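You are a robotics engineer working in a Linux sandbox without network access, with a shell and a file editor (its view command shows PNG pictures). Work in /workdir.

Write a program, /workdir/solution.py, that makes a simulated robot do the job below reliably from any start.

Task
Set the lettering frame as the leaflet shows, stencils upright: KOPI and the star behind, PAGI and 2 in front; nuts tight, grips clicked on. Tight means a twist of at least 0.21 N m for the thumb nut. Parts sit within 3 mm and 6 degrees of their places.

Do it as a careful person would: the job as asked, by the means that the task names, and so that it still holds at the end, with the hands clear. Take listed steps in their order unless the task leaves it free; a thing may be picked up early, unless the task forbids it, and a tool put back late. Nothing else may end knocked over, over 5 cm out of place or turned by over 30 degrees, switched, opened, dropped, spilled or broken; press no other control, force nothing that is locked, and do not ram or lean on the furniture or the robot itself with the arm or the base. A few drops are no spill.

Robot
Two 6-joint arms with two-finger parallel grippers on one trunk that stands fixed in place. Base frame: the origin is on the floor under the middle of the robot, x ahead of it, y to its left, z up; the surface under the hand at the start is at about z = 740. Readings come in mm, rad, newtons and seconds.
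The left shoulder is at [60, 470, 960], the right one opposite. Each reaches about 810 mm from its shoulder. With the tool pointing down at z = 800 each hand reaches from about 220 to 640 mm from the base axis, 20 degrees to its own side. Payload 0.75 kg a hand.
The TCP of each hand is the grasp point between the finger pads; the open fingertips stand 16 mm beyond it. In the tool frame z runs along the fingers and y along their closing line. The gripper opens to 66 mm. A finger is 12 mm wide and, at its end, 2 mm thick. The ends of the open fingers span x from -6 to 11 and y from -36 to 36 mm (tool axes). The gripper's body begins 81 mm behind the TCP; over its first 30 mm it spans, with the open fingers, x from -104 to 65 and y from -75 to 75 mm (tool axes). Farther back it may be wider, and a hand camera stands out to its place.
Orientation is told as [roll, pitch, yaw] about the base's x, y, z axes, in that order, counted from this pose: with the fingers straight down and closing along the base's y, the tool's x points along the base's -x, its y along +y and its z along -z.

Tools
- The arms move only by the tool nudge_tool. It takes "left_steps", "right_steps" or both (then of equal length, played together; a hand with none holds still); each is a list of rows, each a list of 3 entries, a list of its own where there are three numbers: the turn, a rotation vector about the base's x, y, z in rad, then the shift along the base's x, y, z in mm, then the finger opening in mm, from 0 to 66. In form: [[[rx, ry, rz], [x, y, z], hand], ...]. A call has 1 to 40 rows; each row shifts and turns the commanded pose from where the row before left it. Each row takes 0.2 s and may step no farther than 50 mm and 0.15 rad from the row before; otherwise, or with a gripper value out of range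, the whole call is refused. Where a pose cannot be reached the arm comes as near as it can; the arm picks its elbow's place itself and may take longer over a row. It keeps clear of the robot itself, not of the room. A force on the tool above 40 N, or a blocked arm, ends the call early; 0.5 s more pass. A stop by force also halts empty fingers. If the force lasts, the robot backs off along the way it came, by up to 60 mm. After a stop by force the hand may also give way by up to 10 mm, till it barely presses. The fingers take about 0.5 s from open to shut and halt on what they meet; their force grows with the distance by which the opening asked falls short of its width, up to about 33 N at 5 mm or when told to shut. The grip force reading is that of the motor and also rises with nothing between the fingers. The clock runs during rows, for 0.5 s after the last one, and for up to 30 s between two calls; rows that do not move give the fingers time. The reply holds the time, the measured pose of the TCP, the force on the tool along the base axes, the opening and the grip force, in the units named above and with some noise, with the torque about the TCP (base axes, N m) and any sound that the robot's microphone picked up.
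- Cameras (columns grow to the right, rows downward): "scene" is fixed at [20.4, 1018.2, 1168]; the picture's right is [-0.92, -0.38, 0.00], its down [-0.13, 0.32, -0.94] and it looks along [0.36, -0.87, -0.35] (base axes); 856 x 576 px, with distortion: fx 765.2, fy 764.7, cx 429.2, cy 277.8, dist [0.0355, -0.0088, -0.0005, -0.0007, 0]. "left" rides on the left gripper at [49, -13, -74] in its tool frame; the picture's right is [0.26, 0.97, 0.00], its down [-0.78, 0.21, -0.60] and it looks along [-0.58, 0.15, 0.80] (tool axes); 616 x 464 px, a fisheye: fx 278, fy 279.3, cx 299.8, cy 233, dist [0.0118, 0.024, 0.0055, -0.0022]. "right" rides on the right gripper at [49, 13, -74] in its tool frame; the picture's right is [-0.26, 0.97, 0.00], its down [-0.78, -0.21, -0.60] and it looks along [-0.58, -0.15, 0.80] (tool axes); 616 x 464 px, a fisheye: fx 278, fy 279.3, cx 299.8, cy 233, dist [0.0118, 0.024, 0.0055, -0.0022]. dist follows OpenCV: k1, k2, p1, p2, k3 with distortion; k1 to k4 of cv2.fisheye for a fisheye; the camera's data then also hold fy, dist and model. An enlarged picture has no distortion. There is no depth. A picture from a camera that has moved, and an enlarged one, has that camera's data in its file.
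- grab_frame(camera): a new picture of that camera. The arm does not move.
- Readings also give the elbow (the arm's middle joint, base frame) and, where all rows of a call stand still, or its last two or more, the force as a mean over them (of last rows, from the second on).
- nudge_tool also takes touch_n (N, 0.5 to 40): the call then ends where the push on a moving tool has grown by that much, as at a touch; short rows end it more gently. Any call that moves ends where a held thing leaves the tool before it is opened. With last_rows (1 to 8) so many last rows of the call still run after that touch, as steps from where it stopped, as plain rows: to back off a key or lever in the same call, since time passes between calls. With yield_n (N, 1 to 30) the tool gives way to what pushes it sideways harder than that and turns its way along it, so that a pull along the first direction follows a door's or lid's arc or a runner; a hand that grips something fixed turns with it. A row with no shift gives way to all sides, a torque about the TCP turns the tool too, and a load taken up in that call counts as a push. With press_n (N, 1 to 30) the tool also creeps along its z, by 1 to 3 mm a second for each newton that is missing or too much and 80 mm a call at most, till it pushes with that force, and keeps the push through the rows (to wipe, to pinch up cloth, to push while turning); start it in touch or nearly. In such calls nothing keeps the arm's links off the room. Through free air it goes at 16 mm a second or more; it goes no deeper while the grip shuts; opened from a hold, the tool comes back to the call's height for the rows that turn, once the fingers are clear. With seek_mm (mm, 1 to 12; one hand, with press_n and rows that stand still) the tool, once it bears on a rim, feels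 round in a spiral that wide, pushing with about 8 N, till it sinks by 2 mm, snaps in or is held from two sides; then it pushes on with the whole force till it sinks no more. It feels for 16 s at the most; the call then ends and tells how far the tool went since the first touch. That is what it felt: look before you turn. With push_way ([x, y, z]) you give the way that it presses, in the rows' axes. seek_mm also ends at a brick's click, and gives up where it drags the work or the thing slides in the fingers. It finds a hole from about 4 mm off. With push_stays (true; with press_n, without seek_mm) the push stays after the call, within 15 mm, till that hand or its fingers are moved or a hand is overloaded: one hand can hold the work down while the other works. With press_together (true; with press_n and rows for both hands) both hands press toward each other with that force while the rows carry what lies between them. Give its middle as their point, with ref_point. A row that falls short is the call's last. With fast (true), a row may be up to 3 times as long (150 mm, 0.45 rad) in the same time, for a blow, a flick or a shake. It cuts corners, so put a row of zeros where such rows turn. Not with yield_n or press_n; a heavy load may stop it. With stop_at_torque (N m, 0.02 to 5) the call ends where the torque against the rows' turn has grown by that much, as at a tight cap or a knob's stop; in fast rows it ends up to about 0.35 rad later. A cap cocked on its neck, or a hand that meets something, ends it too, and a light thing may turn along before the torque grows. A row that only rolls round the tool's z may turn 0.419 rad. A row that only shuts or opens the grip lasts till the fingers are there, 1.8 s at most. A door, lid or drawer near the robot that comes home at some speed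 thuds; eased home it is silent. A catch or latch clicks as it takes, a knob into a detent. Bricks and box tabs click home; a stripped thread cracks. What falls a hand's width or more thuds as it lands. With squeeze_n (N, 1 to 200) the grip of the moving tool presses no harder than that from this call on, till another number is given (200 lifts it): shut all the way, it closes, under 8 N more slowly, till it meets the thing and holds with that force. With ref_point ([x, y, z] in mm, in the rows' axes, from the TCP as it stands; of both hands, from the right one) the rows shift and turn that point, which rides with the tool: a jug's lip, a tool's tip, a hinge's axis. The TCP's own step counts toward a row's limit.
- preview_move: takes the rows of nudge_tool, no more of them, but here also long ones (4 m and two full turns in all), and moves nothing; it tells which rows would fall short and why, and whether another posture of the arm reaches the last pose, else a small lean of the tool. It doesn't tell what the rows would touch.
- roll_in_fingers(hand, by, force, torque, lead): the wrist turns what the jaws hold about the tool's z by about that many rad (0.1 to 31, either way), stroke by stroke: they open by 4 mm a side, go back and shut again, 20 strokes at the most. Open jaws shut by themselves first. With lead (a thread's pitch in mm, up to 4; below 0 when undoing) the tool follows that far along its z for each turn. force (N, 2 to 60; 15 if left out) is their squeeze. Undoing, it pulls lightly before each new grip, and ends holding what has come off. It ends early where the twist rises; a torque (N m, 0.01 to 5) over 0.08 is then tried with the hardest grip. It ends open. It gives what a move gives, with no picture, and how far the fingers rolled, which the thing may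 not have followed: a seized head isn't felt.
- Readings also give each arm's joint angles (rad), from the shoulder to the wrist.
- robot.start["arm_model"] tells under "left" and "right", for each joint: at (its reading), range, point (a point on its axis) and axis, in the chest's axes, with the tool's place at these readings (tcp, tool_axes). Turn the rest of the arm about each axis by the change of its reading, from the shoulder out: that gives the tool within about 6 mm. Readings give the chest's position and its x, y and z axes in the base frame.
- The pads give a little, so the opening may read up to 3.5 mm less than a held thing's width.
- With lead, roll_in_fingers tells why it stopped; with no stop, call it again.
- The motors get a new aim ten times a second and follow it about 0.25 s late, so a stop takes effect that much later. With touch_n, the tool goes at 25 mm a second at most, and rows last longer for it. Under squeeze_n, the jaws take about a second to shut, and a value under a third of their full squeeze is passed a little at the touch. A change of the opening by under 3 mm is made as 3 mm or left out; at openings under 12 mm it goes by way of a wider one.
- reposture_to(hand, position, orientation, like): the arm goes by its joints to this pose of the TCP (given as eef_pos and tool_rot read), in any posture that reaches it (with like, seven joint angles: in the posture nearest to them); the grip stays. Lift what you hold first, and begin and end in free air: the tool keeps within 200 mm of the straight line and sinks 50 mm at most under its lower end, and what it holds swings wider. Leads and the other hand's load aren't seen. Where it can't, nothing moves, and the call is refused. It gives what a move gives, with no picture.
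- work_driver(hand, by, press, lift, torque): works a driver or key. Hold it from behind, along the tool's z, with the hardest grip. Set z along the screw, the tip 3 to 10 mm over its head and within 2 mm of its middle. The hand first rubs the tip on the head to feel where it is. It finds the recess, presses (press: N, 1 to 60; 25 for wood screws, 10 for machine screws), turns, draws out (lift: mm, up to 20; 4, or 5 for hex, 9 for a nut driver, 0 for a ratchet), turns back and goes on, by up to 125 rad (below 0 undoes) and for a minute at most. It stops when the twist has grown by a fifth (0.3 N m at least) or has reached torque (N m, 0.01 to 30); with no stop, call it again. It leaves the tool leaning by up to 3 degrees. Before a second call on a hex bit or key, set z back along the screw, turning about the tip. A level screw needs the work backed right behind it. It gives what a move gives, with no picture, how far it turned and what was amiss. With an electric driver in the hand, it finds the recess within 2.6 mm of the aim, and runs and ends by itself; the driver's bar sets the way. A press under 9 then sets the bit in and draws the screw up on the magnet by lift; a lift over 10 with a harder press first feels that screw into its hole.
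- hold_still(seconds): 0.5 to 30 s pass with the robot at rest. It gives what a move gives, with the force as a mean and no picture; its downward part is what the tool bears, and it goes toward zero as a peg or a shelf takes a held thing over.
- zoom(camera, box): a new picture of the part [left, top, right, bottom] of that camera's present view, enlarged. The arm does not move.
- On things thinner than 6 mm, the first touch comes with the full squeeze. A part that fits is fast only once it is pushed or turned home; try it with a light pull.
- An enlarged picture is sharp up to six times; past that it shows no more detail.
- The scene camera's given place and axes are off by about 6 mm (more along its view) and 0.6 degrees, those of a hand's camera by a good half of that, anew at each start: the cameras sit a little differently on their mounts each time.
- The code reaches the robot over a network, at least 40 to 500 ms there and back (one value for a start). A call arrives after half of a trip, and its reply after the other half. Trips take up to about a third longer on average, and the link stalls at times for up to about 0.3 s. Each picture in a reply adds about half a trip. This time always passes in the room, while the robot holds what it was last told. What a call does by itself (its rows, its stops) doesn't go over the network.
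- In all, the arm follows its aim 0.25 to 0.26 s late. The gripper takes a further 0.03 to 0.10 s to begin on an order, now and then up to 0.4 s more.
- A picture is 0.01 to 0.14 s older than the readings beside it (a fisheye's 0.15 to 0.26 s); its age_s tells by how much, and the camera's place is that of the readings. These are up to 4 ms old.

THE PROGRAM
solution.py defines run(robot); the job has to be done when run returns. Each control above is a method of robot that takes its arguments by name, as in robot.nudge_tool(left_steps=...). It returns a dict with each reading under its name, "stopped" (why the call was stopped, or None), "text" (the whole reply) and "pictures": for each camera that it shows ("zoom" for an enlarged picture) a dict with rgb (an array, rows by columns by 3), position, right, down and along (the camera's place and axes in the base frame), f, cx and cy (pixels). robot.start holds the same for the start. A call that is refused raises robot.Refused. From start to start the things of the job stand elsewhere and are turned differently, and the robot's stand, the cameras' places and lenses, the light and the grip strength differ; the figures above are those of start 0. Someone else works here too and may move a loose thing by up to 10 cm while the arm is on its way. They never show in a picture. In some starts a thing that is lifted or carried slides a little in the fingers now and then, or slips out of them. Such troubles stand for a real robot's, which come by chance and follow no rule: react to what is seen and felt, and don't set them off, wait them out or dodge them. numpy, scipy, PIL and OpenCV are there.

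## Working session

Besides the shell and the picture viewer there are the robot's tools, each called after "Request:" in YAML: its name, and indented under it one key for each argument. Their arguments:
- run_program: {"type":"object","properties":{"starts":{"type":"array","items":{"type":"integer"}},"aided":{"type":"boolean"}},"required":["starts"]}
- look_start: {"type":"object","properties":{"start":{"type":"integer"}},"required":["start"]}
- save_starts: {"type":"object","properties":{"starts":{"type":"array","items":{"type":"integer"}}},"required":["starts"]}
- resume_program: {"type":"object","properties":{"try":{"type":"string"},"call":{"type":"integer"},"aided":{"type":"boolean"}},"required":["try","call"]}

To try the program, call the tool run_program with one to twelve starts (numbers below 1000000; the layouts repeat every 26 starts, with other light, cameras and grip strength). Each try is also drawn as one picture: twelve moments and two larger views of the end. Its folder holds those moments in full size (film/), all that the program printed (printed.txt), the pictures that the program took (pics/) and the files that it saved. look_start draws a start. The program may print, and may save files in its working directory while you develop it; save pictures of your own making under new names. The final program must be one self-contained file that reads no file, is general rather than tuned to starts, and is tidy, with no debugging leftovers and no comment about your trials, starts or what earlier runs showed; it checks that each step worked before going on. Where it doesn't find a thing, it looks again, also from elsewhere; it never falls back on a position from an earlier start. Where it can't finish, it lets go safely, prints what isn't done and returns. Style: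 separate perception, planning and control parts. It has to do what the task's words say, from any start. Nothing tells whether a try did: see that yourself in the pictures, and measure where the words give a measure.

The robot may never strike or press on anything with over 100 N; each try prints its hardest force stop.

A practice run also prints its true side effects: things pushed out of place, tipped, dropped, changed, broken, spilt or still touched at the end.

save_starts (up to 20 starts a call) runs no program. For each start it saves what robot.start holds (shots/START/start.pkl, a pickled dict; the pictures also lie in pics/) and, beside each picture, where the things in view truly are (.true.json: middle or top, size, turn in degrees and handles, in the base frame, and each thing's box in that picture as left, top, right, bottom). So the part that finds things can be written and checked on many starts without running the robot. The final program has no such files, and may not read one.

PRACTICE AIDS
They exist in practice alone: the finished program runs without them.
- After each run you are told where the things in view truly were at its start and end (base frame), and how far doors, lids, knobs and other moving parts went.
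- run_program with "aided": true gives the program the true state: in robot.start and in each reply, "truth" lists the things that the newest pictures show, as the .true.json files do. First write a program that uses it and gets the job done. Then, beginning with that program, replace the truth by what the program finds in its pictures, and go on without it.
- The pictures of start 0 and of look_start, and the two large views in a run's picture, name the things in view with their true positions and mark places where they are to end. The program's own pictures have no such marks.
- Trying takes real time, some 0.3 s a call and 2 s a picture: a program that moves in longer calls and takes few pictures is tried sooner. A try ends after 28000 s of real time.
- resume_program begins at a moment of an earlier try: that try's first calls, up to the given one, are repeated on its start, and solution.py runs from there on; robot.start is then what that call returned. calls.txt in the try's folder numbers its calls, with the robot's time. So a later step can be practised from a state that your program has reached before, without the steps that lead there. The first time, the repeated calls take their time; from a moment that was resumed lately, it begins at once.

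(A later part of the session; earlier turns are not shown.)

```bash
cd /workdir; cat src/i_work3.py src/j_job.py src/z_dev.py
```

```text
# =====================================================================================
# Control: nuts and grips
# =====================================================================================

TIGHT, TWIST = 0.21, 0.32            # N m: the twist that is asked of a nut, and the twist that it is given


class Stud:
    """A stud of the frame, and what is known of the nut on it."""

    def __init__(self, x, y):
        self.x, self.y = x, y
        self.clear()

    def clear(self):
        self.nut, self.engaged, self.tight = None, False, False
        self.height, self.yaw = NUT_START, 0.0
        self.felt = np.zeros(3)      # where the hand feels the stud, from where the camera sees it
        self.free_runs = []          # the fingers' opening and the twist's reading while the nut ran freely

    def place(self, height=None):
        return flat_pose(self.x, self.y, self.height if height is None else height, self.yaw)

    def wind(self, angle):
        self.yaw -= angle
        self.height -= LEAD * angle / (2 * np.pi)


class Fitter(Handler):
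    """Puts parts over the frame's studs and pins, turns them and presses them home."""

    @staticmethod
    def give(arm, force):
        """About how far the hand has to aim below what it touches to press with this force."""
        return force * (norm((arm.tool[:3, 3] - arm.chain.shoulder)[:2]) / 600) ** 2

    def sight_post(self, arm, shape, place):
        """Looks closely at the part in the hand and at the stud or pin that is to take it.

        Returns where the post's tip is and the direction in which the camera saw it.
        """
        post = self.on_frame(pose((*place[:2, 3], 0)))
        tip = apply(post, Z * shape.corners[:, 2].max())
        over = self.on_frame(place) @ arm.grip
        over = moved(over, Z * (tip[2] + 20 - apply(self.on_frame(place), arm.load.shape.corners)[:, 2].min()))
        self.travel(arm, sighting_pose(self.reach(arm), over, self.calibration.mount(arm.side), arm.load.shape, arm.grip, tip))
        view = self.picture(arm)
        if view.contrary:
            raise Trouble("the frame is not where it was")
        post = self.on_frame(pose((*place[:2, 3], 0)))
        held = apply(arm.tool @ inverse(arm.grip), arm.load.shape.corners)
        close = self.close_up(arm, view, np.r_[held, apply(post, 1.05 * shape.corners)])
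        before=arm.grip #DEV
        arm.grip, merit = self.sight.fit_grip(close, arm.load, arm.grip)
        d=gap(inverse(arm.grip),inverse(before));say('  grip',round(merit,2),d[:3],d[3:]/DEG,'view',len(VLOG)-1,view.placed,round(view.share,2),view.count) #DEV
        shift = self.sight.fit_post(close, shape, post)
        tip = apply(post, Z * shape.corners[:, 2].max())
        if shift is not None:
            tip += shift + gap(arm.tool, view.T @ inverse(view.mount))[:3]
        return tip, unit(tip - view.at)

    def feel_in(self, arm, shape, place):
        """Taps the part in the hand on a stud or pin till its bore drops over the tip; returns the tool's pose there.

        The first tap lands beside the bore and tells the tip's height. Each miss makes its surroundings less likely.
        """
        tip, ray = self.sight_post(arm, shape, place)
        part = self.on_frame(place)
        level = moved(part @ arm.grip, tip - apply(part, Z * arm.load.shape.corners[:, 2].min()))
        mouth = apply(inverse(arm.grip), Z * arm.load.shape.corners[:, 2].min())
        grid = level_grid((-5, 5), (-5, 5), 0, 0.25)
        aim, drift, tops = 5.5 * unit(level[:3, 1] * (1, 1, 0)), np.zeros(3), []
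        for _ in range(16):
            self.steady(arm, moved(level, aim - drift + 9 * Z), 0.6, 4.0)
            over = apply(arm.tool, mouth) - tip
            self.move(arm, [moved(level, aim - drift - (4 + self.give(arm, 5)) * Z)], speed=5, free=False)
            landed = apply(arm.tool, mouth) - tip
            say('  tap',aim[:2],over,landed,arm.force) #DEV
            if tops and landed[2] < np.median(tops) - 2.2:
                return moved(level, landed)
            if not tops:
                likely = np.exp(-0.5 * ((grid - ray * np.clip(landed[2], -2, 2) / ray[2])[..., :2] ** 2).sum(-1) / 1.2 ** 2)
                likely += 0.02
            likely *= 1 - 0.9 * ramp(np.linalg.norm((grid - landed)[..., :2], axis=-1), 1.8, 0.8)
            tops.append(landed[2])
            drift += ((landed - over) * (1, 1, 0) - drift) / (len(tops) + 0.5)
            aim = grid[np.unravel_index(ndimage.gaussian_filter(likely, 4).argmax(), likely.shape)]
        raise Trouble("the part does not go over its post")

    def start_nut(self, arm, stud):
        """Sets the nut in the hand on the stud's tip and turns it into the thread."""
        tool = self.feel_in(arm, STUD, stud.place())
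        middle = (tool @ inverse(arm.grip))[:3, 3]
        stud.felt = middle - self.on_frame(stud.place(NUT_START))[:3, 3]
        arm.follow([swung(moved(tool, -self.give(arm, 6) * Z), middle, -Z * angle) for angle in np.linspace(0, FLAT, 6)], speed=25, free=False)
        say('  nut turned',gap(arm.tool@inverse(arm.grip),pose(middle))[:3],arm.force,'felt',stud.felt) #DEV
        stud.felt[2] = 0
        stud.nut, stud.height = arm.load, NUT_START
        stud.wind(FLAT)
        self.release(arm)
        self.scene.fitted[stud.nut] = stud.place()
        self.calibration.loosen_frame()

    def check_nut(self, stud):
        """Looks whether the nut is about as far down as its turns tell; False if it is not seen on its stud."""
        for distance in (120, 165):
            views = self.inspect(stud.place(), distance)
            probes = [Body(NUT, self.on_frame(stud.place(height) @ flat_pose(0, 0, 0, yaw)))
                      for height in (stud.height, stud.height + 3.5, NUT_START) for yaw in (0, FLAT / 2)]
            with self.scene.without(stud.nut):
                merits = [refit(probe, views, self.scene, spread(2, (2 * DEG, 2 * DEG, 8 * DEG))) for probe in probes]
            miss = self.miss(probes[np.argmax(merits)], stud.place())
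            say('  nut seen',np.array(merits)*100,miss*[1,1,1,57,57,57],'view',len(VLOG)-1,'slide',self.calibration.state[SLIDE]*[1,1,57]) #DEV
            if max(merits) > 0.5 and norm(miss[:2]) < 5:
                if miss[2] > 3.5 and not stud.tight:
                    stud.height = min(stud.height + miss[2], NUT_START)
                    self.scene.fitted[stud.nut] = stud.place()
                stud.engaged |= stud.height < NUT_START - 3.5
                return True
        return False

    def swing_for(self, stud):
        with self.scene.without(stud.nut):
            swing = plan_swing(self.on_frame(stud.place(NUT_Z))[:3, 3], self.reaches, Room(self.scene))
        if swing is None:
            raise Trouble("no hand can turn the nut")
        say('swing',swing.side,round(swing.tilt/DEG),round(swing.span/DEG)) #DEV
        return self.arms[swing.side], swing

    def arc(self, stud, swing, start, end, sink=0.0):
        middle = self.on_frame(stud.place())[:3, 3] + stud.felt - sink * Z
        return [swing.tool(middle, angle) for angle in np.linspace(start, end, int(abs(end - start) / 0.14) + 2)]

    def grasp_nut(self, arm, stud, swing):
        """Shuts the fingers on a nut's flats near the start of the swing; returns how far into the swing that is."""
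        nut = self.on_frame(stud.place())
        first = wrap(swing.first - yaw_of(nut) - FLAT / 2 + 0.1, FLAT) + FLAT / 2 - 0.1
        if norm(apply(arm.tool, PAD) - nut[:3, 3]) > 12:
            self.travel(arm, self.arc(stud, swing, first, first, -20)[0], NUT_OPENING)
            self.picture(arm)
        else:
            last = wrap(swing.first - tool_angles(arm.tool)[0] - np.pi / 2) + np.pi / 2
            self.move(arm, self.arc(stud, swing, last, first))
        self.steady(arm, self.arc(stud, swing, first, first)[0], 1.2, 1.5, 1.5 * DEG)
        arm.fingers(0)
        if not 24 < arm.opening < 32:
            raise Trouble("the fingers did not close on the nut")
        return first

    def turn_nut(self, arm, stud, swing, start, end, **options):
        """Turns the hand with the nut, bearing down so that the frame stays; returns the angle and why it stopped."""
        before = tool_angles(arm.tool)[0]
        stopped = arm.follow(self.arc(stud, swing, start, end, self.give(arm, 5.5)), free=False, **options)
        if arm.opening < 20:
            raise Trouble("the nut has left the fingers")
        return wrap(before - tool_angles(arm.tool)[0] - np.pi / 2) + np.pi / 2, stopped

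    def book(self, arm, stud, angle):
        """Notes the turn of a nut that lies flat in the fingers, and has gone about this far."""
        stud.wind(angle + wrap(yaw_of(self.on_frame(stud.place())) - tool_angles(arm.tool)[0] - angle, FLAT))
        self.scene.fitted[stud.nut] = stud.place()

    def run_down(self, stud, height):
        """Turns a nut down to this height, or till it bears; True if it is then about on the plate."""
        arm, swing = self.swing_for(stud)
        stopped = None
        while stud.height > height + 0.05 and not stopped:
            first = self.grasp_nut(arm, stud, swing)
            before, centre = arm.tool, self.on_frame(stud.place())[:3, 3] + stud.felt
            last = min(swing.span, first + (stud.height - height) / LEAD * 2 * np.pi)
            angle, stopped = self.turn_nut(arm, stud, swing, first, last, speed=30, stop_at_torque=0.3)
            self.book(arm, stud, angle)
            if not stopped:
                stud.free_runs.append((arm.opening, arm.moment[2]))
                stud.felt[:2] = np.clip(stud.felt[:2] + axis_shift(before, arm.tool, centre), -4, 4)
            say('  stroke %3.0f %3.0f w%.1f h%.2f'%(first/DEG,angle/DEG,arm.opening,stud.height),'miss',gap(arm.tool,self.arc(stud,swing,last,last)[0])[:3],'felt',stud.felt[:2],'F',arm.force,'Mz %.2f'%arm.moment[2],'t',self.link.readings['time']) #DEV
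            arm.fingers(NUT_OPENING)
        self.move(arm, [moved(arm.tool, 25 * Z)])
        self.check_nut(stud)
        return stud.height < height + (3 if stopped else 0.3)

    def bear_on(self, arm, stud, swing):
        """One stroke in small steps, till the twist is there or the hold gives; returns the twist and if it gave."""
        width, idle = np.median(stud.free_runs or [(27, 0.08)], axis=0)
        angle, step, most, square = self.grasp_nut(arm, stud, swing), 4 * DEG, 0.0, False
        spot, gave = apply(arm.tool, PAD), False
        while angle < swing.span and most < TWIST and not gave:
            turned, stopped = self.turn_nut(arm, stud, swing, angle, angle + step, speed=15)
            angle += step
            twist = arm.moment[2] - np.clip(idle, 0.04, 0.1)
            if twist > TIGHT:
                twist = arm.resting_twist() - np.clip(idle, 0.04, 0.1)
            most = max(most, twist)
            if arm.opening < width + 0.6:
                self.book(arm, stud, turned * square)
                square = True
            gave = bool(stopped) or square and arm.opening > width + 0.8 or norm((apply(arm.tool, PAD) - spot)[:2]) > 7
            step = 14 * DEG if twist < 0.12 and arm.opening < width + 0.3 else 4 * DEG
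            say('   %3.0f h%.2f tw %.2f w%.1f'%(angle/DEG,stud.height,twist,arm.opening),apply(arm.tool,PAD)-spot,'gave'*int(gave)) #DEV
        arm.fingers(NUT_OPENING)
        return most, gave

    def tighten(self, stud):
        """Gives a nut its twist; returns how far it went."""
        arm, swing = self.swing_for(stud)
        top, best, slips = stud.height, 0.0, 0
        while best < TWIST and slips < 4 and stud.height > top - 1.5:
            twist, gave = self.bear_on(arm, stud, swing)
            best, slips = max(best, twist), slips + (gave or twist > TIGHT)
            if gave and best < TWIST:
                self.move(arm, [moved(arm.tool, 25 * Z)])
                self.inspect(stud.place())
        angle, stud.tight = (top - stud.height) / LEAD * 2 * np.pi, best > TIGHT + 0.03
        say('  TIGHTENED %.2f by %.0f slips %d'%(best,angle/DEG,slips),'t',self.link.readings['time']) #DEV
        if arm.tool[2, 3] < BOARD_Z + stud.height + 25:
            self.move(arm, [moved(arm.tool, 25 * Z)])
            self.check_nut(stud)
        return angle

    def put_on_pin(self, arm, seat):
        """Sets the grip in the hand over its pin and presses it as hard as the fingers hold."""
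        snaps = self.link.snaps
        self.feel_in(arm, PIN, seat)
        if self.link.snaps == snaps:
            arm.press(self.on_frame(seat)[:3, 3], 22, (self.on_frame(seat) @ arm.grip)[2, 3] - 3)
        self.release(arm)

    def push_home(self, knob, force):
        """Presses on the top of a grip with the shut fingers."""
        top = apply(knob.T, Z * KNOB.corners[:, 2].max())
        arm, tool = self.reach_for(poking_tools(top + 3 * Z), 0)
        arm.press(top, force, tool[2, 3] - 12)
        self.move(arm, [moved(tool, 25 * Z)])


# =====================================================================================
# The job
# =====================================================================================

TRIES = 7


class Job(Fitter):
    """The leaflet's steps. Each looks whether it has worked, and can be begun again after a trouble."""

    def __init__(self, robot):
        super().__init__(robot)
        self.studs = [Stud(x * STUD_X, y * STUD_Y) for x, y in ((1, -1), (-1, 1), (1, 1), (-1, -1))]
        self.jammed = None       # a stencil that has just been nudged in vain

    def steps(self):
        return [("finding the frame and the parts", self.get_ready),
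                ("bringing the frame within reach", self.pull_frame),
                ("the back row", functools.partial(self.set_row, ROW_X)),
                ("the front row", functools.partial(self.set_row, -ROW_X)),
                ("the clamp plate", functools.partial(self.attempt, self.set_plate)),
                ("the nuts", self.set_nuts),
                ("tightening the nuts", self.tighten_nuts),
                ("the grips", self.set_grips),
                ("putting the frame back", self.return_frame)]

    def attempt(self, step, *arguments):
        """Tries a step till it has worked, and looks again after each trouble."""
        self.shunned = []
        for number in range(TRIES):
            try:
                if number:
                    self.recover()
                    self.inspect(pose((-40, 0, FRAME_TOP)), 210)
                if number == 3:
                    self.survey()
                return step(*arguments)
            except Trouble as trouble:
                say('TROUBLE',step.__name__,trouble,'t',self.link.readings['time']) #DEV
                if number == TRIES - 1:
                    raise

    def leave(self):
        """Lets go of everything and takes the hands away."""
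        with contextlib.suppress(Trouble):
            self.recover()
        for arm in self.arms.values():
            if arm.load:
                self.release(arm)
            for _ in range(2):
                with contextlib.suppress(Trouble):
                    self.park(arm)

    def get_ready(self):
        self.find_frame()
        for shift in SURVEY_SHIFTS:
            if any(map(self.missing, STOCK)):
                self.attempt(self.survey, shift)
        self.scene.kept_free += [Body(SLATS, part.T) for part in self.scene.parts if part.shape is PLATE]

    # ----- The frame

    def clear_away(self, zone):
        """Moves one nut or grip out of a zone; False if none is left in it."""
        heights = height_map([zone])
        parts = [part for name in ("nut", "grip") for part in self.find(name)
                 if heights[map_cells(apply(part.T, PART_SKINS[part.shape]))].max() > TABLE_Z]
        if not parts:
            return False
        part = max(parts, key=lambda part: part.at[1])
        with self.scene.without(part):
            planner = Planner(part, Room(self.scene, zone, Body(STENCILS_PLACE, zone.T)), self.reaches)
        goals = planner.stores(zone.T)
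        if not goals:
            raise Trouble("there is no room on the board")
        self.lay(self.bring([part], goals))
        return True

    def slide_frame(self, goal):
        """Takes the frame by its front rail and slides it to this pose."""
        for _ in range(3):
            frame = self.scene.frame.T
            if norm(gap(frame, goal)[:3]) < 12 and norm(gap(frame, goal)[3:]) < 5 * DEG:
                return
            tools = rail_tools(frame, PLATE_Z + 2.5 if self.scene.clamped else LEDGE + 3.5)
            arm, _ = self.reach_for(tools, 41, goal @ inverse(frame))
            arm.fingers(0)
            if not 21 < arm.opening < 34:
                raise Trouble("the fingers did not close on the rail")
            grip = inverse(self.scene.frame.T) @ arm.tool
            arm.drag(goal @ grip)
            self.calibration.put_frame(arm.tool @ inverse(grip), 3, 1.5 * DEG)
            self.scene.put_frame(self.calibration.frame)
            self.move(arm, [arm.tool], free=False)
            arm.fingers(39)
            self.move(arm, [moved(arm.tool, 35 * Z)], speed=20)
            self.inspect(pose((-40, 0, FRAME_TOP)), 190)
            say('  frame',gap(self.scene.frame.T,goal)*[1,1,1,57,57,57]) #DEV
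        raise Trouble("the frame does not follow the hand")

    def pull_frame(self):
        bench = self.scene.bench.T
        pull = needed_pull(bench, self.reaches)
        if pull:
            for _ in range(10):
                if not self.attempt(self.clear_away, swept_zone(bench, pull)):
                    break
            self.attempt(self.slide_frame, bench @ pose((-pull, 0, 0)))

    def return_frame(self):
        """Slides the frame back to where it stood, or nearly, if it is far from there."""
        bench = self.scene.bench.T
        if norm(gap(self.scene.frame.T, bench)[:3]) > 35:
            self.attempt(self.slide_frame, moved(bench, 15 * unit(self.scene.frame.at - bench[:3, 3])))

    # ----- Stencils and plate

    def seen_miss(self, part, place):
        """Looks at a part that has been put at a place on the frame; returns how far from there it is."""
        self.calibration.loosen_frame()
        for closer_look in (False, True):
            views = self.inspect(place, 130 + part.shape.radius / 2) if closer_look else [self.picture(self.busy)]
            part.T = self.on_frame(place)
            if views and views[0].placed and self.refit(part, views, firm=False):
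                miss = self.miss(part, place)
                say('  seated',part.name,round(part.merit,2),miss[:3],miss[3:]/DEG,'slide',self.calibration.state[SLIDE]*[1,1,57.3],'view',len(VLOG)-1) #DEV
                return miss
        self.lose(part)
        raise Trouble("the part is not where it was put")

    def nudge(self, stencil, miss):
        """Pushes a stencil that rides on its pocket's rim toward the middle, with the shut fingers in its tray."""
        way = 25 * np.array([miss[4], -miss[3]]) - miss[:2]
        axis = np.abs(way).argmax()
        direction = np.sign(way[axis]) * np.eye(3)[axis]
        arm, tool = self.reach_for(poking_tools(apply(stencil.T, 1.5 * Z)), 0)
        tips = apply(inverse(stencil.T) @ tool, hand_skin(0)[0])
        slack = (21.5, 15.5)[axis] - (tips[tips[:, 2] < 8.5] @ direction).max()
        pushed = moved(tool, stencil.T[:3, :3] @ direction * (slack + abs(miss[axis]) + 2.5))
        self.move(arm, [pushed], speed=4, free=False)
        say('  nudged',direction,round(slack,1),gap(arm.tool,pushed)[:3],arm.force) #DEV
        self.move(arm, [tool, moved(tool, 35 * Z)], speed=12)
        arm.fingers(OPEN)

    def set_stencil(self, sign, pocket):
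        def is_near(miss):
            return norm(miss[:2]) < 8 and abs(miss[5]) < 8 * DEG and norm(miss[3:5]) < 25 * DEG

        parts = self.find(sign)
        stencil = next((part for part in parts if is_near(self.miss(part, pocket)) and part is not self.jammed), None)
        self.jammed = None
        if not stencil:
            hop = self.bring(parts, [(moved(self.on_frame(pocket), Z * rise), cost)
                                     for rise, cost in ((2, 0), (5, 0.5), (8, 1.3))])
            stencil, place = hop.part, pose((*pocket[:2, 3], hop.rest[2, 3] - BOARD_Z))
            self.place(self.arms[hop.side], lambda: self.on_frame(place))
            stencil.T = self.on_frame(pocket)
        for nudges in range(3):
            miss = self.seen_miss(stencil, pocket)
            if norm(miss[:2]) < 2.5 and miss[2] < 1.6 and norm(miss[3:]) < 2.5 * DEG:
                self.scene.fitted[stencil] = pocket
                return
            if nudges < 2 and is_near(miss):
                self.nudge(stencil, miss)
        self.jammed = stencil
        raise Trouble("the stencil has not sunk into its pocket")

    def set_row(self, x):
        """Fills a row from the pocket that is hardest to reach on; one that can't be filled yet waits for the others."""
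        todo = [(sign, pose((x, (2 - k) * PITCH, LEDGE + 8))) for k, sign in enumerate(ROWS[x])]
        todo.sort(key=lambda item: -min(norm(self.on_frame(item[1])[:3, 3] - arm.chain.shoulder) for arm in self.arms.values()))
        failures = 0
        while todo:
            try:
                self.attempt(self.set_stencil, *todo[0])
                todo, failures = todo[1:], 0
            except Trouble:
                todo, failures = todo[1:] + todo[:1], failures + 1
                if failures >= len(todo):
                    raise
                self.recover()

    def lower_plate(self, arm, seat):
        """Brings the plate in the hand over the studs, and down onto the stencils."""
        above = STUD_TOP + 5 - PLATE_Z

        def tool(height):
            return moved(self.on_frame(seat) @ arm.grip, height * Z)

        self.travel(arm, tool(above + 14), headroom=10)
        for _ in range(4):
            self.check_grip(arm)
            self.steady(arm, tool(above + 6), 1.0, 2.5, 0.5 * DEG)
            self.check_grip(arm)
            self.steady(arm, tool(above + 4), 0.8, 2.0, 0.4 * DEG)
            say('  hover',gap(arm.tool,tool(above+4))*[1,1,1,57,57,57]) #DEV
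            self.move(arm, [tool(above - 9)], speed=3, free=False)
            say('  down1',gap(arm.tool,tool(0))*[1,1,1,57,57,57],arm.force) #DEV
            if gap(arm.tool, tool(above))[2] < -4:
                arm.follow([tool(-4)], speed=4, free=False)
                say('  down2',gap(arm.tool,tool(0))*[1,1,1,57,57,57],arm.force) #DEV
                return
            self.move(arm, [tool(above + 10)], speed=8)
            self.calibration.loosen_frame()
        raise Trouble("the plate does not go over the studs")

    def set_plate(self):
        def is_on():
            miss = self.miss(plate, seat)
            return norm(miss[:2]) < 4 and miss[2] < 3 and tilt_of(plate.T) < 2 * DEG and abs(wrap(miss[5], np.pi)) < 2 * DEG

        plate, seat = self.find("plate")[0], pose((0, 0, PLATE_Z))
        if not is_on():
            hop = self.bring([plate], [(self.on_frame(seat), 0)])
            arm = self.arms[hop.side]
            arm.lag.forget(3, 0.005)
            self.lower_plate(arm, seat if hop.rest[0, 0] > 0 else seat @ flat_pose(0, 0, 0, np.pi))
            self.release(arm, 50)
            arm.lag.forget(3, 0.005)
        miss = self.seen_miss(plate, seat)
        if not is_on():
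            raise Trouble("the plate has not sunk onto the stencils")
        self.scene.fitted[plate] = moved(seat, np.r_[miss[:2], 0, 0, 0, miss[5]])

    # ----- Nuts and grips

    def set_nut(self, stud):
        """Puts a nut on a stud, unless one is there, and runs it down to the plate."""
        if stud.nut and not self.check_nut(stud) and not stud.engaged:
            self.lose(stud.nut)
            stud.clear()
        if not stud.nut:
            hop = self.bring(self.find("nut"), [(self.on_frame(stud.place(NUT_START + 5)), 0)], (0, -FLAT))
            stud.yaw = yaw_of(inverse(self.scene.frame.T) @ hop.rest)
            self.start_nut(self.arms[hop.side], stud)
        if not any(self.run_down(stud, NUT_Z + 0.2) for _ in range(3)):
            if not stud.engaged:
                del self.scene.fitted[stud.nut]
                stud.clear()
            raise Trouble("the nut does not run down")

    def set_nuts(self):
        for stud in self.studs:
            self.attempt(self.set_nut, stud)

    def tighten_nuts(self):
        """Goes round crosswise till the nuts stay as they are, since each that bites may ease the others."""
        for number in range(6):
            angles = [self.attempt(self.tighten, stud) for stud in self.studs]
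            if all(stud.tight for stud in self.studs) and number and max(angles[1:]) < 20 * DEG:
                return
        if not all(stud.tight for stud in self.studs):
            raise Trouble("a nut does not get tight")

    def set_grip(self, seat, snaps):
        """Puts a grip on its pin, unless one is there, and presses till more than so many snaps have been heard."""
        def is_on(part):
            miss = self.miss(part, seat)
            return norm(miss[:2]) < 4 and miss[2] < 8 and tilt_of(part.T) < 12 * DEG

        knobs = self.find("grip")
        knob = next(filter(is_on, knobs), None)
        if not knob:
            hop = self.bring(knobs, [(self.on_frame(seat), 0)])
            knob = hop.part
            self.put_on_pin(self.arms[hop.side], pose(seat[:3, 3], (inverse(self.scene.frame.T) @ hop.rest)[:3, :3]))
        for force in (28, 33, None):
            miss = self.seen_miss(knob, seat)
            if not is_on(knob):
                raise Trouble("the grip is not on its pin")
            if self.link.snaps > snaps and miss[2] < 2.5 or not force and miss[2] < 1.2:
                self.scene.fitted[knob] = seat
                return
            if force:
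                self.push_home(knob, force)
        raise Trouble("the grip does not click on")

    def set_grips(self):
        for y in (PIN_Y, -PIN_Y):
            self.attempt(self.set_grip, pose((0, y, KNOB_Z)), self.link.snaps)


def run(robot):
    job = Job(robot)
    steps = job.steps()
    try:
        while steps:
            steps[0][1]()
            del steps[0]
        print("The lettering frame is set.")
    except Trouble as trouble:
        print(f"Stopped, since {trouble}. Not done: {', '.join(name for name, _ in steps)}.")
    finally:
        job.leave()
def say(*a): #DEV
    with np.printoptions(precision=1,suppress=True,linewidth=200): SAID.append(' '.join(str(x) for x in a)) #DEV
def angs(T): return (tool_angles(T)/DEG).round().astype(int) #DEV
SAID=[];VLOG=[] #DEV
def logview(j,v): #DEV
    d={k:getattr(v,k,None) for k in ('T','told','side','opening','grip','placed','share','count','step','reading','chi')};d.update(load=v.load and v.load.name,frame=j.scene.frame.T.copy(),bench=j.scene.bench.T.copy(),carried=[b.T for b in v.carried],t=j.link.readings['time'],parts=[(b.name,b.T.copy()) for b in j.scene.parts],clamped=j.scene.frame.shape is not FRAME);VLOG.append(d) #DEV
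    if not v.placed and v.count>25 or v.chi>25: say('  [%d]'%(len(VLOG)-1),v.side,'ok' if v.placed else 'NOT PLACED',round(v.share,2),v.count,round(v.chi),v.step[:3],v.step[3:6]/DEG) #DEV
```

```bash
cd /workdir; cat src/g_plan.py src/h_arm.py
```

```text
# =====================================================================================
# Planning: grips and transfers
# =====================================================================================

PAD = np.array([3.4, 0, 11.0])       # the point of the pads that a grip is centred on
PAD_CELLS = np.array([(x, 0, z) for x in np.arange(-0.6, 8, 2) for z in np.arange(1, 16, 2)])
FINGER_ROOM = 8.0                    # the opening beyond a part's width that a plan makes sure of
HOP_COST = 3.0
SKEWS = np.array([12, -12, 24, -24]) * DEG       # how far off square the fingers may come down on a stencil
SKEW_ROOM = 20.0                     # how much wider that makes it, for each rad
SHORTFALL = 62.0                     # how far beyond an upright hand's reach a tilted one still sets a stencil well
NUT_HOLD, NUT_OPENING = 2.7, 39.0    # where over its middle a nut is held, and the opening between two strokes


class Handling:
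    """The ways to hold one kind of part, and the ways to put it down for a new grip."""

    def __init__(self, faces, spins, rests, widest_tilt=180, lever_cost=0.01, care=1):
        """Each face: the tool's yaw, the width, the face's half length and span of z, and where to hold it.

        Care tells how much more an upright tool counts where the part is fitted.
        """
        rows, self.care = [], care
        for yaw, width, half, (low, high), alongs, heights in faces:
            for tilt, along, z in itertools.product(np.arange(-widest_tilt, widest_tilt, 7.5) * DEG, alongs, heights):
                axes, direction = tool_axes(yaw * DEG, tilt), heading(yaw * DEG)
                grip = pose(direction * along + Z * z - axes @ PAD, axes)
                pad = apply(grip, PAD_CELLS)
                area = 4 * np.sum((np.abs(pad @ direction) < half) & (pad[:, 2] > low) & (pad[:, 2] < high))
                if area > 35:
                    rows.append((grip, width, max(90 - area, 0) / 40 + lever_cost * abs(along), along == 0))
        self.grips, self.widths, self.costs, self.central = (np.array(column) for column in zip(*rows))
        self.spins = np.array([flat_pose(0, 0, 0, 2 * np.pi * k / spins) for k in range(spins)])
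        self.rests = [(turn(Z * 2 * np.pi * k / count) @ rotation, cost)
                      for rotation, count, cost in rests for k in range(count)]


HANDLING = {
    STENCIL: Handling([(yaw, 40, 26, (-6, 8), (0, 10, -10, 19, -19), (-4.5, 0, 3.5, 6)) for yaw in (0, 180)]
                      + [(yaw, 52, 20, (-6, 8), (0, 12, -12), (-4.5, 0, 3.5, 6)) for yaw in (90, 270)], 1,
                      [(np.eye(3), 16, 0), (turn(X * 90 * DEG), 8, 1), (turn(X * -90 * DEG), 8, 1)]),
    PLATE: Handling([(yaw, 33, 100, (-5, 5), (0, 20, -20, 40, -40), (1.5,)) for yaw in (90, 270)], 2, [], 53, 0.03),
    NUT: Handling([(0, 27.5, 5.7, (-2.6, 8), (0,), (NUT_HOLD,))], 8,
                  [(np.eye(3), 3, 0), (turn(Y * 90 * DEG), 12, 1)]
                  + [(turn(Y * tip * DEG), 12, tip / 40) for tip in (10, 20)]),
    KNOB: Handling([(0, 27.5, 6, (3, 16), (0,), (9,))], 24,
                   [(np.eye(3), 1, 0), (turn(Y * 83 * DEG), 12, 1), (turn(Y * np.pi), 1, 1)], care=6)}


def centred(grip, planned):
    """The grip once the closing fingers have centred the part and squared it to the pads, as in the plan."""
    pad = apply(grip, PAD)
    grip = swung(grip, pad, np.cross(grip[:3, 1], planned[:3, 1]))
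    return moved(grip, planned[:3, 1] * ((planned[:3, 3] - pad) @ planned[:3, 1]))


class Hop:
    """One pick and place: the arm, the grip and the tool's two poses; last if it ends at the goal.

    The closing fingers turn the part by the skew.
    """

    def __init__(self, part, side, grip, width, pick, skew, place, last, cost):
        self.part, self.side, self.grip, self.width = part, side, grip, width
        self.pick, self.skew, self.place, self.last, self.cost = pick, skew, place, last, cost

    @property
    def rest(self):
        """The part's pose at the end."""
        return self.place @ inverse(self.grip)


class Planner:
    """Finds how a part gets to a goal: in one grip, or by way of the board with a new grip or the other arm."""

    def __init__(self, part, room, reaches):
        self.part, self.room, self.reaches, self.handling = part, room, reaches, HANDLING[part.shape]

    def tools(self, T):
        """The tool's poses, by spin and grip, on a part at this pose."""
        if self.part.shape is KNOB and abs(T[2, 2]) < 0.95:
            T = T @ flat_pose(0, 0, 0, np.arctan2(T[2, 1], T[2, 0]))
        return (T @ self.handling.spins)[:, None] @ self.handling.grips

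    @staticmethod
    def posture_costs(tools):
        """Upright tools are best; a camera that is tipped down sees less."""
        tilt, lean = np.arccos(np.clip(-tools[..., 2, 2], -1, 1)), np.arcsin(np.minimum(np.abs(tools[..., 2, 1]), 1))
        cost = (0.9 + 0.4 * (tools[..., 2, 0] < 0)) * (tilt / (45 * DEG)) ** 2 + 1.5 * (lean / (20 * DEG)) ** 2
        return np.where((tilt > 56 * DEG) | (lean > 24 * DEG), np.inf, cost)

    def room_costs(self, tools, widths):
        costs = np.zeros(len(tools))
        for width in np.unique(widths):
            side, under = self.room.margins(tools[widths == width], width + FINGER_ROOM)
            costs[widths == width] = (np.where(side > 0, np.interp(side, (1, 2, 4, 6), (1.5, 0.8, 0.25, 0)), np.inf)
                                      + 0.1 * np.maximum(4 - under, 0))
        return costs

    def costs(self, T, turns=(0,), rough=False, care=1, wider=0.0):
        """What each tool on a part at this pose costs, by arm, spin and grip.

        The hand must also be able to turn the part about the vertical by each of the turns.
        A rough cost takes no account of what stands nearby.
        """
        tools = self.tools(T)
        posture = self.posture_costs(tools)
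        spin, grip = np.nonzero(np.isfinite(posture))
        worst = np.zeros((len(self.reaches), len(grip)))
        for angle in turns:
            turned = swung(np.eye(4), T[:3, 3], Z * angle) @ tools[spin, grip]
            cost = np.array([reach.strain(turned) for reach in self.reaches])
            if not rough:
                open_to = np.isfinite(cost + worst).any(0)
                cost[:, open_to] += self.room_costs(turned[open_to], self.handling.widths[grip[open_to]] + wider)
            worst = np.maximum(worst, cost)
        costs = np.full((len(self.reaches),) + posture.shape, np.inf)
        costs[:, spin, grip] = worst + care * posture[spin, grip]
        return costs

    def stops(self, goal, count):
        """Poses on the board, at so many spots toward a goal, at which the part may be put down; with their costs."""
        shape, spots = self.part.shape, []
        for x, y, z, spare in self.room.free_spots(0.6 * shape.radius + 8, 90):
            way = norm((x, y) - self.part.at[:2]) + norm((x, y) - goal[:2])
            spots.append((way / 700 + max(25 - spare, 0) / 40, x, y, z))
        stays_upright = shape is STENCIL and self.part.T[2, 2] > 0.5
        stops = [(pose((x, y, z - (shape.corners @ R[2]).min()), R), cost + extra)
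                 for cost, x, y, z in sorted(spots)[:count] for R, extra in self.handling.rests
                 if not (stays_upright and extra)]
        return [(T, cost) for T, cost in stops if self.fits(T, 2)]

    def fits(self, T, level):
        """Whether the part has this level of margin around it at a pose."""
        return self.room.depth(apply(T, PART_SKINS[self.part.shape]), level) < 0.5

    def stores(self, bench):
        """Poses at which the part may stand till it is needed: on the board to the left, or else on the table before it."""
        on_board = [(T, cost) for T, cost in self.stops(apply(bench, (-170, 200, 0)), 8) if T[2, 2] > 0.999]
        height = TABLE_Z - BOARD_Z - self.part.shape.corners[:, 2].min()
        on_table = [bench @ pose((BOARD_X[0] - 20, y, height)) for y in range(-120, 241, 60)]
        return on_board + [(T, 1.5) for T in on_table if self.fits(T, 1)]

    def picks(self, shun):
        """The tools that may pick the part up, their costs by arm, and each spin's skew.

        Grips like those of the hops to shun cost more.
        """
        T = self.part.T
        tools, costs = self.tools(T), self.costs(T)
        skews = np.zeros(len(tools))
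        if self.part.shape is STENCIL and T[2, 2] > 0.98 and (costs + self.handling.costs).min() > 2:
            for skew in SKEWS:
                turned = T @ flat_pose(0, 0, 0, skew)
                cost = self.costs(turned, wider=SKEW_ROOM * abs(skew)) + np.where(self.handling.central, 4 * abs(skew), np.inf)
                tools, costs, skews = np.r_[tools, self.tools(turned)], np.hstack([costs, cost]), np.r_[skews, skew]
        for hop in shun:
            if norm(hop.pick[:3, 3] - self.part.at) < 60:
                costs[HANDS.index(hop.side)] += 1.5 * (np.abs(tools[..., :3, :3] - hop.pick[:3, :3]).max((-1, -2)) < 0.25)
        return tools, costs, skews

    def plan(self, goals, turns, shun, spots):
        """The first hop toward the cheapest of the goals, which are pairs of pose and cost; None if there is none.

        So many spots are considered for putting the part down on the way.
        """
        handling = self.handling
        tools, picks, skews = self.picks(shun)
        start = picks.min(1) + handling.costs + HOP_COST
        if not goals or not np.isfinite(start.min()):
            return None
        places = [T for T, _ in goals]
        tables = [self.costs(T, turns, care=handling.care) + cost for T, cost in goals]
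        ends = np.array([table.min(1) for table in tables])
        checked = set(range(len(goals)))
        if (start + ends).min() > HOP_COST + 2.5:
            stops = self.stops(goals[0][0][:3, 3], spots)
            places += [T for T, _ in stops]
            ends = np.concatenate([ends] + [self.costs(T, rough=True).min(1)[None] + cost / 2 for T, cost in stops])
        while True:
            # What is left to pay once the part lies at each place; nothing at a goal.
            left = np.where(np.arange(len(places)) < len(goals), 0, np.inf)
            for _ in range(3):
                onward = (ends + left[:, None, None]).min(0) + handling.costs + HOP_COST
                left[len(goals):] = (ends[len(goals):] + onward).min((1, 2), initial=np.inf)
            path, held = [], start
            while not path or path[-1][0] >= len(goals):
                total = held + ends + left[:, None, None]
                if not np.isfinite(total.min()) or len(path) > 4:
                    return None
                path.append((*np.unravel_index(total.argmin(), total.shape), total.min()))
                held = ends[path[-1][0]] + handling.costs + HOP_COST
            unchecked = {step[0] for step in path} - checked
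            if not unchecked:
                break
            for index in unchecked:
                ends[index] = self.costs(places[index]).min(1) + stops[index - len(goals)][1] / 2
            checked |= unchecked
        index, arm, grip, cost = path[0]
        table = tables[index] if index < len(goals) else self.costs(places[index])
        spin = picks[arm, :, grip].argmin()
        return Hop(self.part, HANDS[arm], handling.grips[grip], handling.widths[grip], tools[spin, grip], skews[spin],
                   self.tools(places[index])[table[arm, :, grip].argmin(), grip], index < len(goals), cost)


def easiest(reaches, room, tools, opening, onward=np.eye(4)):
    """The side and the best of these tool poses; None if none is free and within reach, also when moved onward."""
    costs = np.array([reach.strain(tools) + reach.strain(onward @ tools) for reach in reaches]) + Planner.posture_costs(tools)
    open_to = np.flatnonzero(np.isfinite(costs).any(0))
    if len(open_to):
        costs[:, open_to[room.margins(tools[open_to], opening)[0] < 1]] = np.inf
    arm, index = np.unravel_index(costs.argmin(), costs.shape)
    return (reaches[arm].side, tools[index]) if np.isfinite(costs.min()) else None


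def poking_tools(point):
    """Poses of the shut hand in which its lowest fingertip is at this point."""
    tips, tools = hand_skin(0)[0], []
    for yaw, tilt in itertools.product(np.arange(0, 360, 15) * DEG, np.arange(-45, 46, 7.5) * DEG):
        turned = tips @ tool_axes(yaw, tilt).T
        lowest = turned[turned[:, 2] < turned[:, 2].min() + 0.3]
        tools.append(pose(point - (lowest.min(0) + lowest.max(0)) / 2, tool_axes(yaw, tilt)))
    return np.array(tools)


def rail_tools(frame, height):
    """Poses of a hand that holds the middle of the frame's front rail, or of the plate's, at this height."""
    axes = [tool_axes(yaw * DEG, tilt * DEG) for yaw in (90, 270) for tilt in range(-40, 41, 5)]
    return frame @ np.array([pose(np.array([-75.5, 0, height]) - R @ PAD, R) for R in axes])


def needed_pull(frame, reaches):
    """How far the frame has to come toward the robot for its back row to be within easy reach."""
    pockets = [frame @ pose((ROW_X, k * PITCH, FRAME_TOP), TOOL_DOWN) for k in range(-2, 3)]

    def shortfall(pull):
        return max(min(-reach.spare(moved(pocket, -pull * frame[:3, 0])) for reach in reaches) for pocket in pockets)

    say('shortfall',shortfall(0)) #DEV
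    return next((pull for pull in range(0, 95, 5) if shortfall(pull) < (SHORTFALL if pull else SHORTFALL + 12)), 95)


def swept_zone(frame, pull):
    """What has to be free to pull the frame so far: its way, the finger's, and a corner for handing stencils over."""
    spans = [((-97 - pull, 100), (-160, 160)), ((-30 - pull, 30), (-200, 200)),
             ((-120 - pull, 0), (-25, 25)), ((BOARD_X[0], 0), (-220, 0))]
    return Body(Shape([box(xs, ys, (0, 30), UNKNOWN) for xs, ys in spans], 200), frame)


def sighting_pose(reach, over, mount, load, grip, tip):
    """The pose nearest to the one over a post from which the hand's camera sees its tip past the load."""
    ring = tip + np.array([6.5 * heading(k * FLAT) - Z * depth for k in range(8) for depth in (0, 5)])
    choices = []
    for shift in range(0, 51, 5):
        tool = moved(over, -shift * unit(over[:3, 0] * (1, 1, 0)))
        eye = (tool @ mount)[:3, 3]
        depth = cast(hand_bodies(tool, 27) + [Body(load, tool @ inverse(grip))], eye, unit(ring - eye))[0]
        if not shift or np.isfinite(reach.strain(tool)):
            choices.append((np.isfinite(depth).sum(), shift, tool))
    return min(choices, key=lambda choice: choice[:2])[2]


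class Swing:
    """How a hand turns a nut on its stud: with this tilt, from the first yaw clockwise through the span."""

    def __init__(self, side, tilt, first, span, cost):
        self.side, self.tilt, self.first, self.span, self.cost = side, tilt, first, span, cost

    def tool(self, middle, angle):
        """The tool on a nut with this middle, so far into the stroke."""
        axes = tool_axes(self.first - angle, self.tilt)
        return pose(middle + Z * NUT_HOLD - axes @ PAD, axes)


def plan_swing(middle, reaches, room=None):
    """The best swing for a nut with this middle; None if no hand can turn it by one flat."""
    best, step = None, FLAT / 6
    for reach, tilt in itertools.product(reaches, np.arange(-40, 56, 5) * DEG):
        swing = Swing(reach.side, tilt, 0, 0, 0)
        tools = np.array([swing.tool(middle, k * step) for k in range(48)])
        costs = reach.strain(tools, 6) + Planner.posture_costs(tools)
        if room and np.isfinite(costs).any():
            costs[room.margins(tools, NUT_OPENING)[0] < 2] = np.inf
        for flats in (1, 2, 3, 4):
            windows = np.array([np.roll(costs, -k) for k in range(6 * flats + 1)])
            total = windows.max(0) + 0.1 * windows.mean(0) + 2 / flats
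            if total.min() < (best.cost if best else np.inf):
                best = Swing(reach.side, tilt, -total.argmin() * step, flats * FLAT, total.min())
    return best


def axis_shift(before, after, centre):
    """How far a nut's axis lies from this centre, by the tool's poses before and after a stroke.

    The axis is the one point that the stroke has left in its place; it also lies midway between the pads.
    """
    step, across = after @ inverse(before), before[:2, 1]
    slopes = np.r_[(np.eye(3) - step[:3, :3])[:2, :2], [across], 1.2 * np.eye(2)]
    misses = np.r_[(apply(step, centre) - centre)[:2], across @ (before[:3, 3] - centre)[:2], 0, 0]
    return np.linalg.lstsq(slopes, misses, rcond=None)[0]


# =====================================================================================
# Control: the arms
# =====================================================================================

OPEN = 66.0
JOINT_STIFFNESS = np.array([75, 265, 235, 58, 125, 9]) * 1e3      # N mm / rad
JOINT_JITTER = np.array([2, 3.5, 5.5, 2.4, 4.5, 3.2]) * 1e-3


class Trouble(Exception):
    """A step did not work."""


class Link:
    """The calls to the robot, and its newest readings."""

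    def __init__(self, robot):
        self.robot, self.readings, self.snaps = robot, robot.start, 0

    def call(self, name, **arguments):
        try:
            self.readings = getattr(self.robot, name)(**arguments)
        except self.robot.Refused as refusal:
            raise Trouble(f"the robot refused a call ({refusal})") from refusal
        sounds = [line for line in self.readings["text"].splitlines() if line.startswith("heard")]
        self.snaps += any("snap" in line or "click" in line for line in sounds)
        if sounds: say('  ',sounds,'t',self.readings['time']) #DEV
        return self.readings

    def pose(self, side):
        angles = Rotation.from_euler("xyz", self.readings[side + "_tool_rot"])
        return pose(self.readings[side + "_eef_pos"], angles.as_matrix() @ TOOL_DOWN)

    def picture(self, side):
        return self.robot.grab_frame(camera=side)["pictures"][side]

    def zoom(self, side, pixels):
        """An enlarged picture of the square around these pixels."""
        low, high = pixels.min(0), pixels.max(0)
        half = np.clip((high - low).max() / 2, 50, 200)
        middle = np.clip((low + high) / 2, half, np.array([615, 463]) - half)
        corners = np.r_[middle - half, middle + half].astype(int).tolist()
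        return self.robot.zoom(camera=side, box=corners)["pictures"]["zoom"]


class Lag:
    """Learns how far the tool's reading trails its aim.

    The parts are an offset between the aim and the robot's own command (6), each joint's friction against
    its last turn (6) and the sag under the weight of the arm and of the hand (7).
    """

    def __init__(self, chain, reading):
        self.chain, self.way = chain, np.zeros(6)
        self.state = np.r_[0, 0, -7, turn_vector(TOOL_DOWN.T @ reading[:3, :3]),
                           np.array([2.2, 16.4, 6.5, 2.8, 3.9, 3, 3, 16, -22, 2, 0, 14, 2.7]) * 1e-3]
        self.covariance = np.diag(np.r_[3, 3, 4, np.array([10, 10, 5, 1, 4, 2, 1, 1.5, 1, 5, 5, 6, 3, 2, 4, 2]) * 1e-3] ** 2)

    def slopes(self, q):
        tool, jacobian = self.chain.forward(q)
        wrist = (carried_over(tool[:3, :3] @ self.chain.wrist_in_tool) @ jacobian)[2] / 500
        upper = np.eye(6)[1] * np.sin(q[1] + self.chain.shoulder_zero)
        joints = np.c_[np.diag(self.way), np.diag(wrist)[:, 1:3], upper, np.diag(jacobian[2] / 200 - 2.5 * wrist)[:, 1:5]]
        return np.c_[block_diag(np.eye(3), tool[:3, :3]), jacobian @ joints], jacobian

    def expect(self, q, step=0):
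        """The lag at these joint angles, reached by this step."""
        self.way = np.clip(self.way + step / 0.004, -1, 1)
        return self.slopes(q)[0] @ self.state

    def forget(self, shift, angle):
        self.covariance[:6, :6] += np.linalg.inv(spread(shift, angle))

    def learn(self, q, lag):
        self.forget(0.15, 0.0005)
        slopes, jacobian = self.slopes(q)
        noise = jacobian * JOINT_JITTER ** 2 @ jacobian.T + np.linalg.inv(spread(0.2, 0.0005))
        surprise = lag - slopes @ self.state
        if surprise @ np.linalg.solve(slopes @ self.covariance @ slopes.T + noise, surprise) > 45:
            say('  SURPRISE',surprise*[1,1,1,57,57,57]) #DEV
            self.forget(norm(surprise[:3]) + 0.1, norm(surprise[3:]) + 0.001)
        gain = self.covariance @ slopes.T @ np.linalg.inv(slopes @ self.covariance @ slopes.T + noise)
        self.state += gain @ surprise
        self.covariance -= gain @ slopes @ self.covariance


def paced(poses, shift, angle):
    """Poses along a path, evenly spaced and no farther apart than this, easing in and out."""
    steps = [gap(b, a) for a, b in zip(poses, poses[1:])]
    marks = np.r_[0, np.cumsum([max(norm(s[:3]) / shift, norm(s[3:]) / angle, 1e-6) for s in steps])]
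    count = int(marks[-1]) + 1
    weights = np.r_[0.5, np.ones(count - 1), 0.5] if count > 2 else np.ones(count)
    spaced = []
    for mark in np.cumsum(weights) / weights.sum() * marks[-1]:
        k = min(np.searchsorted(marks, mark), len(steps)) - 1
        spaced.append(moved(poses[k], steps[k] * min((mark - marks[k]) / (marks[k + 1] - marks[k]), 1)))
    return spaced


class Arm:
    """Moves one hand to true poses; its joints are soft, so it aims past them by what it trails."""

    def __init__(self, link, calibration, side):
        self.link, self.calibration, self.side = link, calibration, side
        self.chain, self.aim, self.asked = calibration.chains[side], link.pose(side), OPEN
        self.lag = Lag(self.chain, self.aim)
        self.load, self.grip, self.width = None, None, 0    # the part held, the tool's pose in its axes, its width
        self.source = None                                  # the tool's pose where it took that part

    @property
    def reading(self):
        return self.link.pose(self.side)

    @property
    def joints(self):
        return self.chain.solve(self.reading)

    @property
    def tool(self):
        return self.calibration.tool(self.side, self.reading)

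    @property
    def opening(self):
        return self.link.readings[self.side + "_opening"]

    @property
    def force(self):
        return np.array(self.link.readings[self.side + "_contact_force"])

    @property
    def moment(self):
        return np.array(self.link.readings[self.side + "_moment"])

    def yielding(self, point):
        """The tool's step for each newton that pushes it down at this point."""
        jacobian = self.chain.forward(self.joints)[1]
        return -jacobian @ ((carried_over(point - self.tool[:3, 3]) @ jacobian)[2] / JOINT_STIFFNESS)

    def resting_twist(self):
        """The torque about the vertical once the arm has come to rest."""
        return np.mean([self.link.call("hold_still", seconds=0.5)[self.side + "_moment"][2] for _ in range(2)])

    def send(self, aims, openings, **options):
        """Plays the aims as rows; returns why the robot stopped early, or None."""
        rows = []
        for aim, opening in zip(aims, openings):
            step = gap(aim, self.aim)
            count = int(max(norm(step[:3]) / 49, norm(step[3:]) / 0.148)) + 1
            rows += [[(step[3:] / count).tolist(), (step[:3] / count).tolist(), float(opening)]] * count
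            self.aim, self.asked = aim, opening
        for first in range(0, len(rows), 40):
            stopped = self.link.call("nudge_tool", **{self.side + "_steps": rows[first:first + 40]}, **options)["stopped"]
            ALOG.append(dict(side=self.side,aim=self.aim,reading=self.reading,way=self.lag.way.copy(),state=self.lag.state.copy(),force=self.force,moment=self.moment,opening=self.opening,stopped=stopped,t=self.link.readings['time'],n=len(rows),load=self.load is not None,learn=False)) #DEV
            if stopped:
                say('  stopped:',stopped[:200]) #DEV
                self.lose_aim()
                return stopped
        return None

    def lose_aim(self):
        """After the robot has changed its command by itself."""
        self.aim = moved(self.reading, self.lag.expect(self.joints))
        self.lag.forget(8, 0.03)

    def aims(self, tools):
        """What to command so that the tool goes through these poses."""
        aims, before = [], self.joints
        for tool in tools:
            reading = self.calibration.reading(self.side, tool)
            q = self.chain.solve(reading)
            aims.append(moved(reading, self.lag.expect(q, q - before)))
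            before = q
        return aims

    def follow(self, tools, opening=None, speed=40, free=True, **options):
        """Goes through the poses; free tells that the hand will touch nothing."""
        aims = self.aims(paced([self.tool] + list(tools), speed, min(speed / 250, 0.14)))
        stopped = self.send(aims, [self.asked if opening is None else opening] * len(aims), **options)
        miss = gap(self.tool, tools[-1])
        if not stopped and (norm(miss[3:]) > 12 * DEG or free and norm(miss[:3]) > 25):
            say('  FELL SHORT',miss*[1,1,1,57,57,57]) #DEV
            self.lose_aim()
            return "fell short"
        if free and not stopped:
            self.lag.learn(self.joints, gap(self.aim, self.reading))
            ALOG[-1]['learn']=True;ALOG[-1]['err']=gap(self.tool,tools[-1]) #DEV
        return stopped

    def settle(self, tool, side=1.0, height=2.0, angle=1.0 * DEG, tries=8):
        """Goes to a pose close by and corrects itself till it is this near; returns why it was stopped, or None."""
        for attempt in range(tries):
            miss = gap(self.tool, tool)
            if max(norm(miss[:2]) / side, abs(miss[2]) / height, norm(miss[3:]) / angle) < 1 + 0.1 * attempt:
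                break
            if attempt > 1 and norm(miss[:3]) > 7:
                self.lag.forget(8, 0.03)
                say('  BLOCKED',miss*[1,1,1,57,57,57]) #DEV
                return "blocked"
            stopped = self.follow([tool], speed=12)
            if stopped:
                return stopped
        return None

    def drag(self, tool):
        """Goes level to a pose against the friction of what the hand holds, aiming past it by what it falls short."""
        beyond = np.zeros(6)
        for _ in range(4):
            stopped = self.follow([moved(tool, beyond)], speed=6, free=False)
            miss = gap(tool, self.tool) * (1, 1, 0, 0, 0, 1)
            say('  dragged',miss*[1,1,1,57,57,57],self.force,self.opening) #DEV
            beyond += miss
            if stopped or norm(miss[:2]) < 4 or norm(beyond[:2]) > 45:
                break

    def press(self, point, force, floor):
        """Bears down at a point, step by step up to this force, till a snap is heard or the tool sinks to the floor."""
        start, give, snaps, offset = self.tool, self.yielding(point), self.link.snaps, np.zeros(6)
        for push in np.arange(3, force, min(3 / abs(give[2]), 2)):
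            stopped = self.send(self.aims([moved(start, give * push + offset)]), [self.asked])
            say('   press %.0f z%.1f'%(push,self.tool[2,3]-floor),gap(start,self.tool)[:2],self.force,self.opening) #DEV
            if stopped or self.link.snaps > snaps or self.tool[2, 3] < floor:
                break
            offset[:2] += gap(start, self.tool)[:2] / 2
        self.follow([self.tool], free=False)

    def fingers(self, opening, **options):
        return self.send([self.aim], [opening], **options)
ALOG=[] #DEV
```

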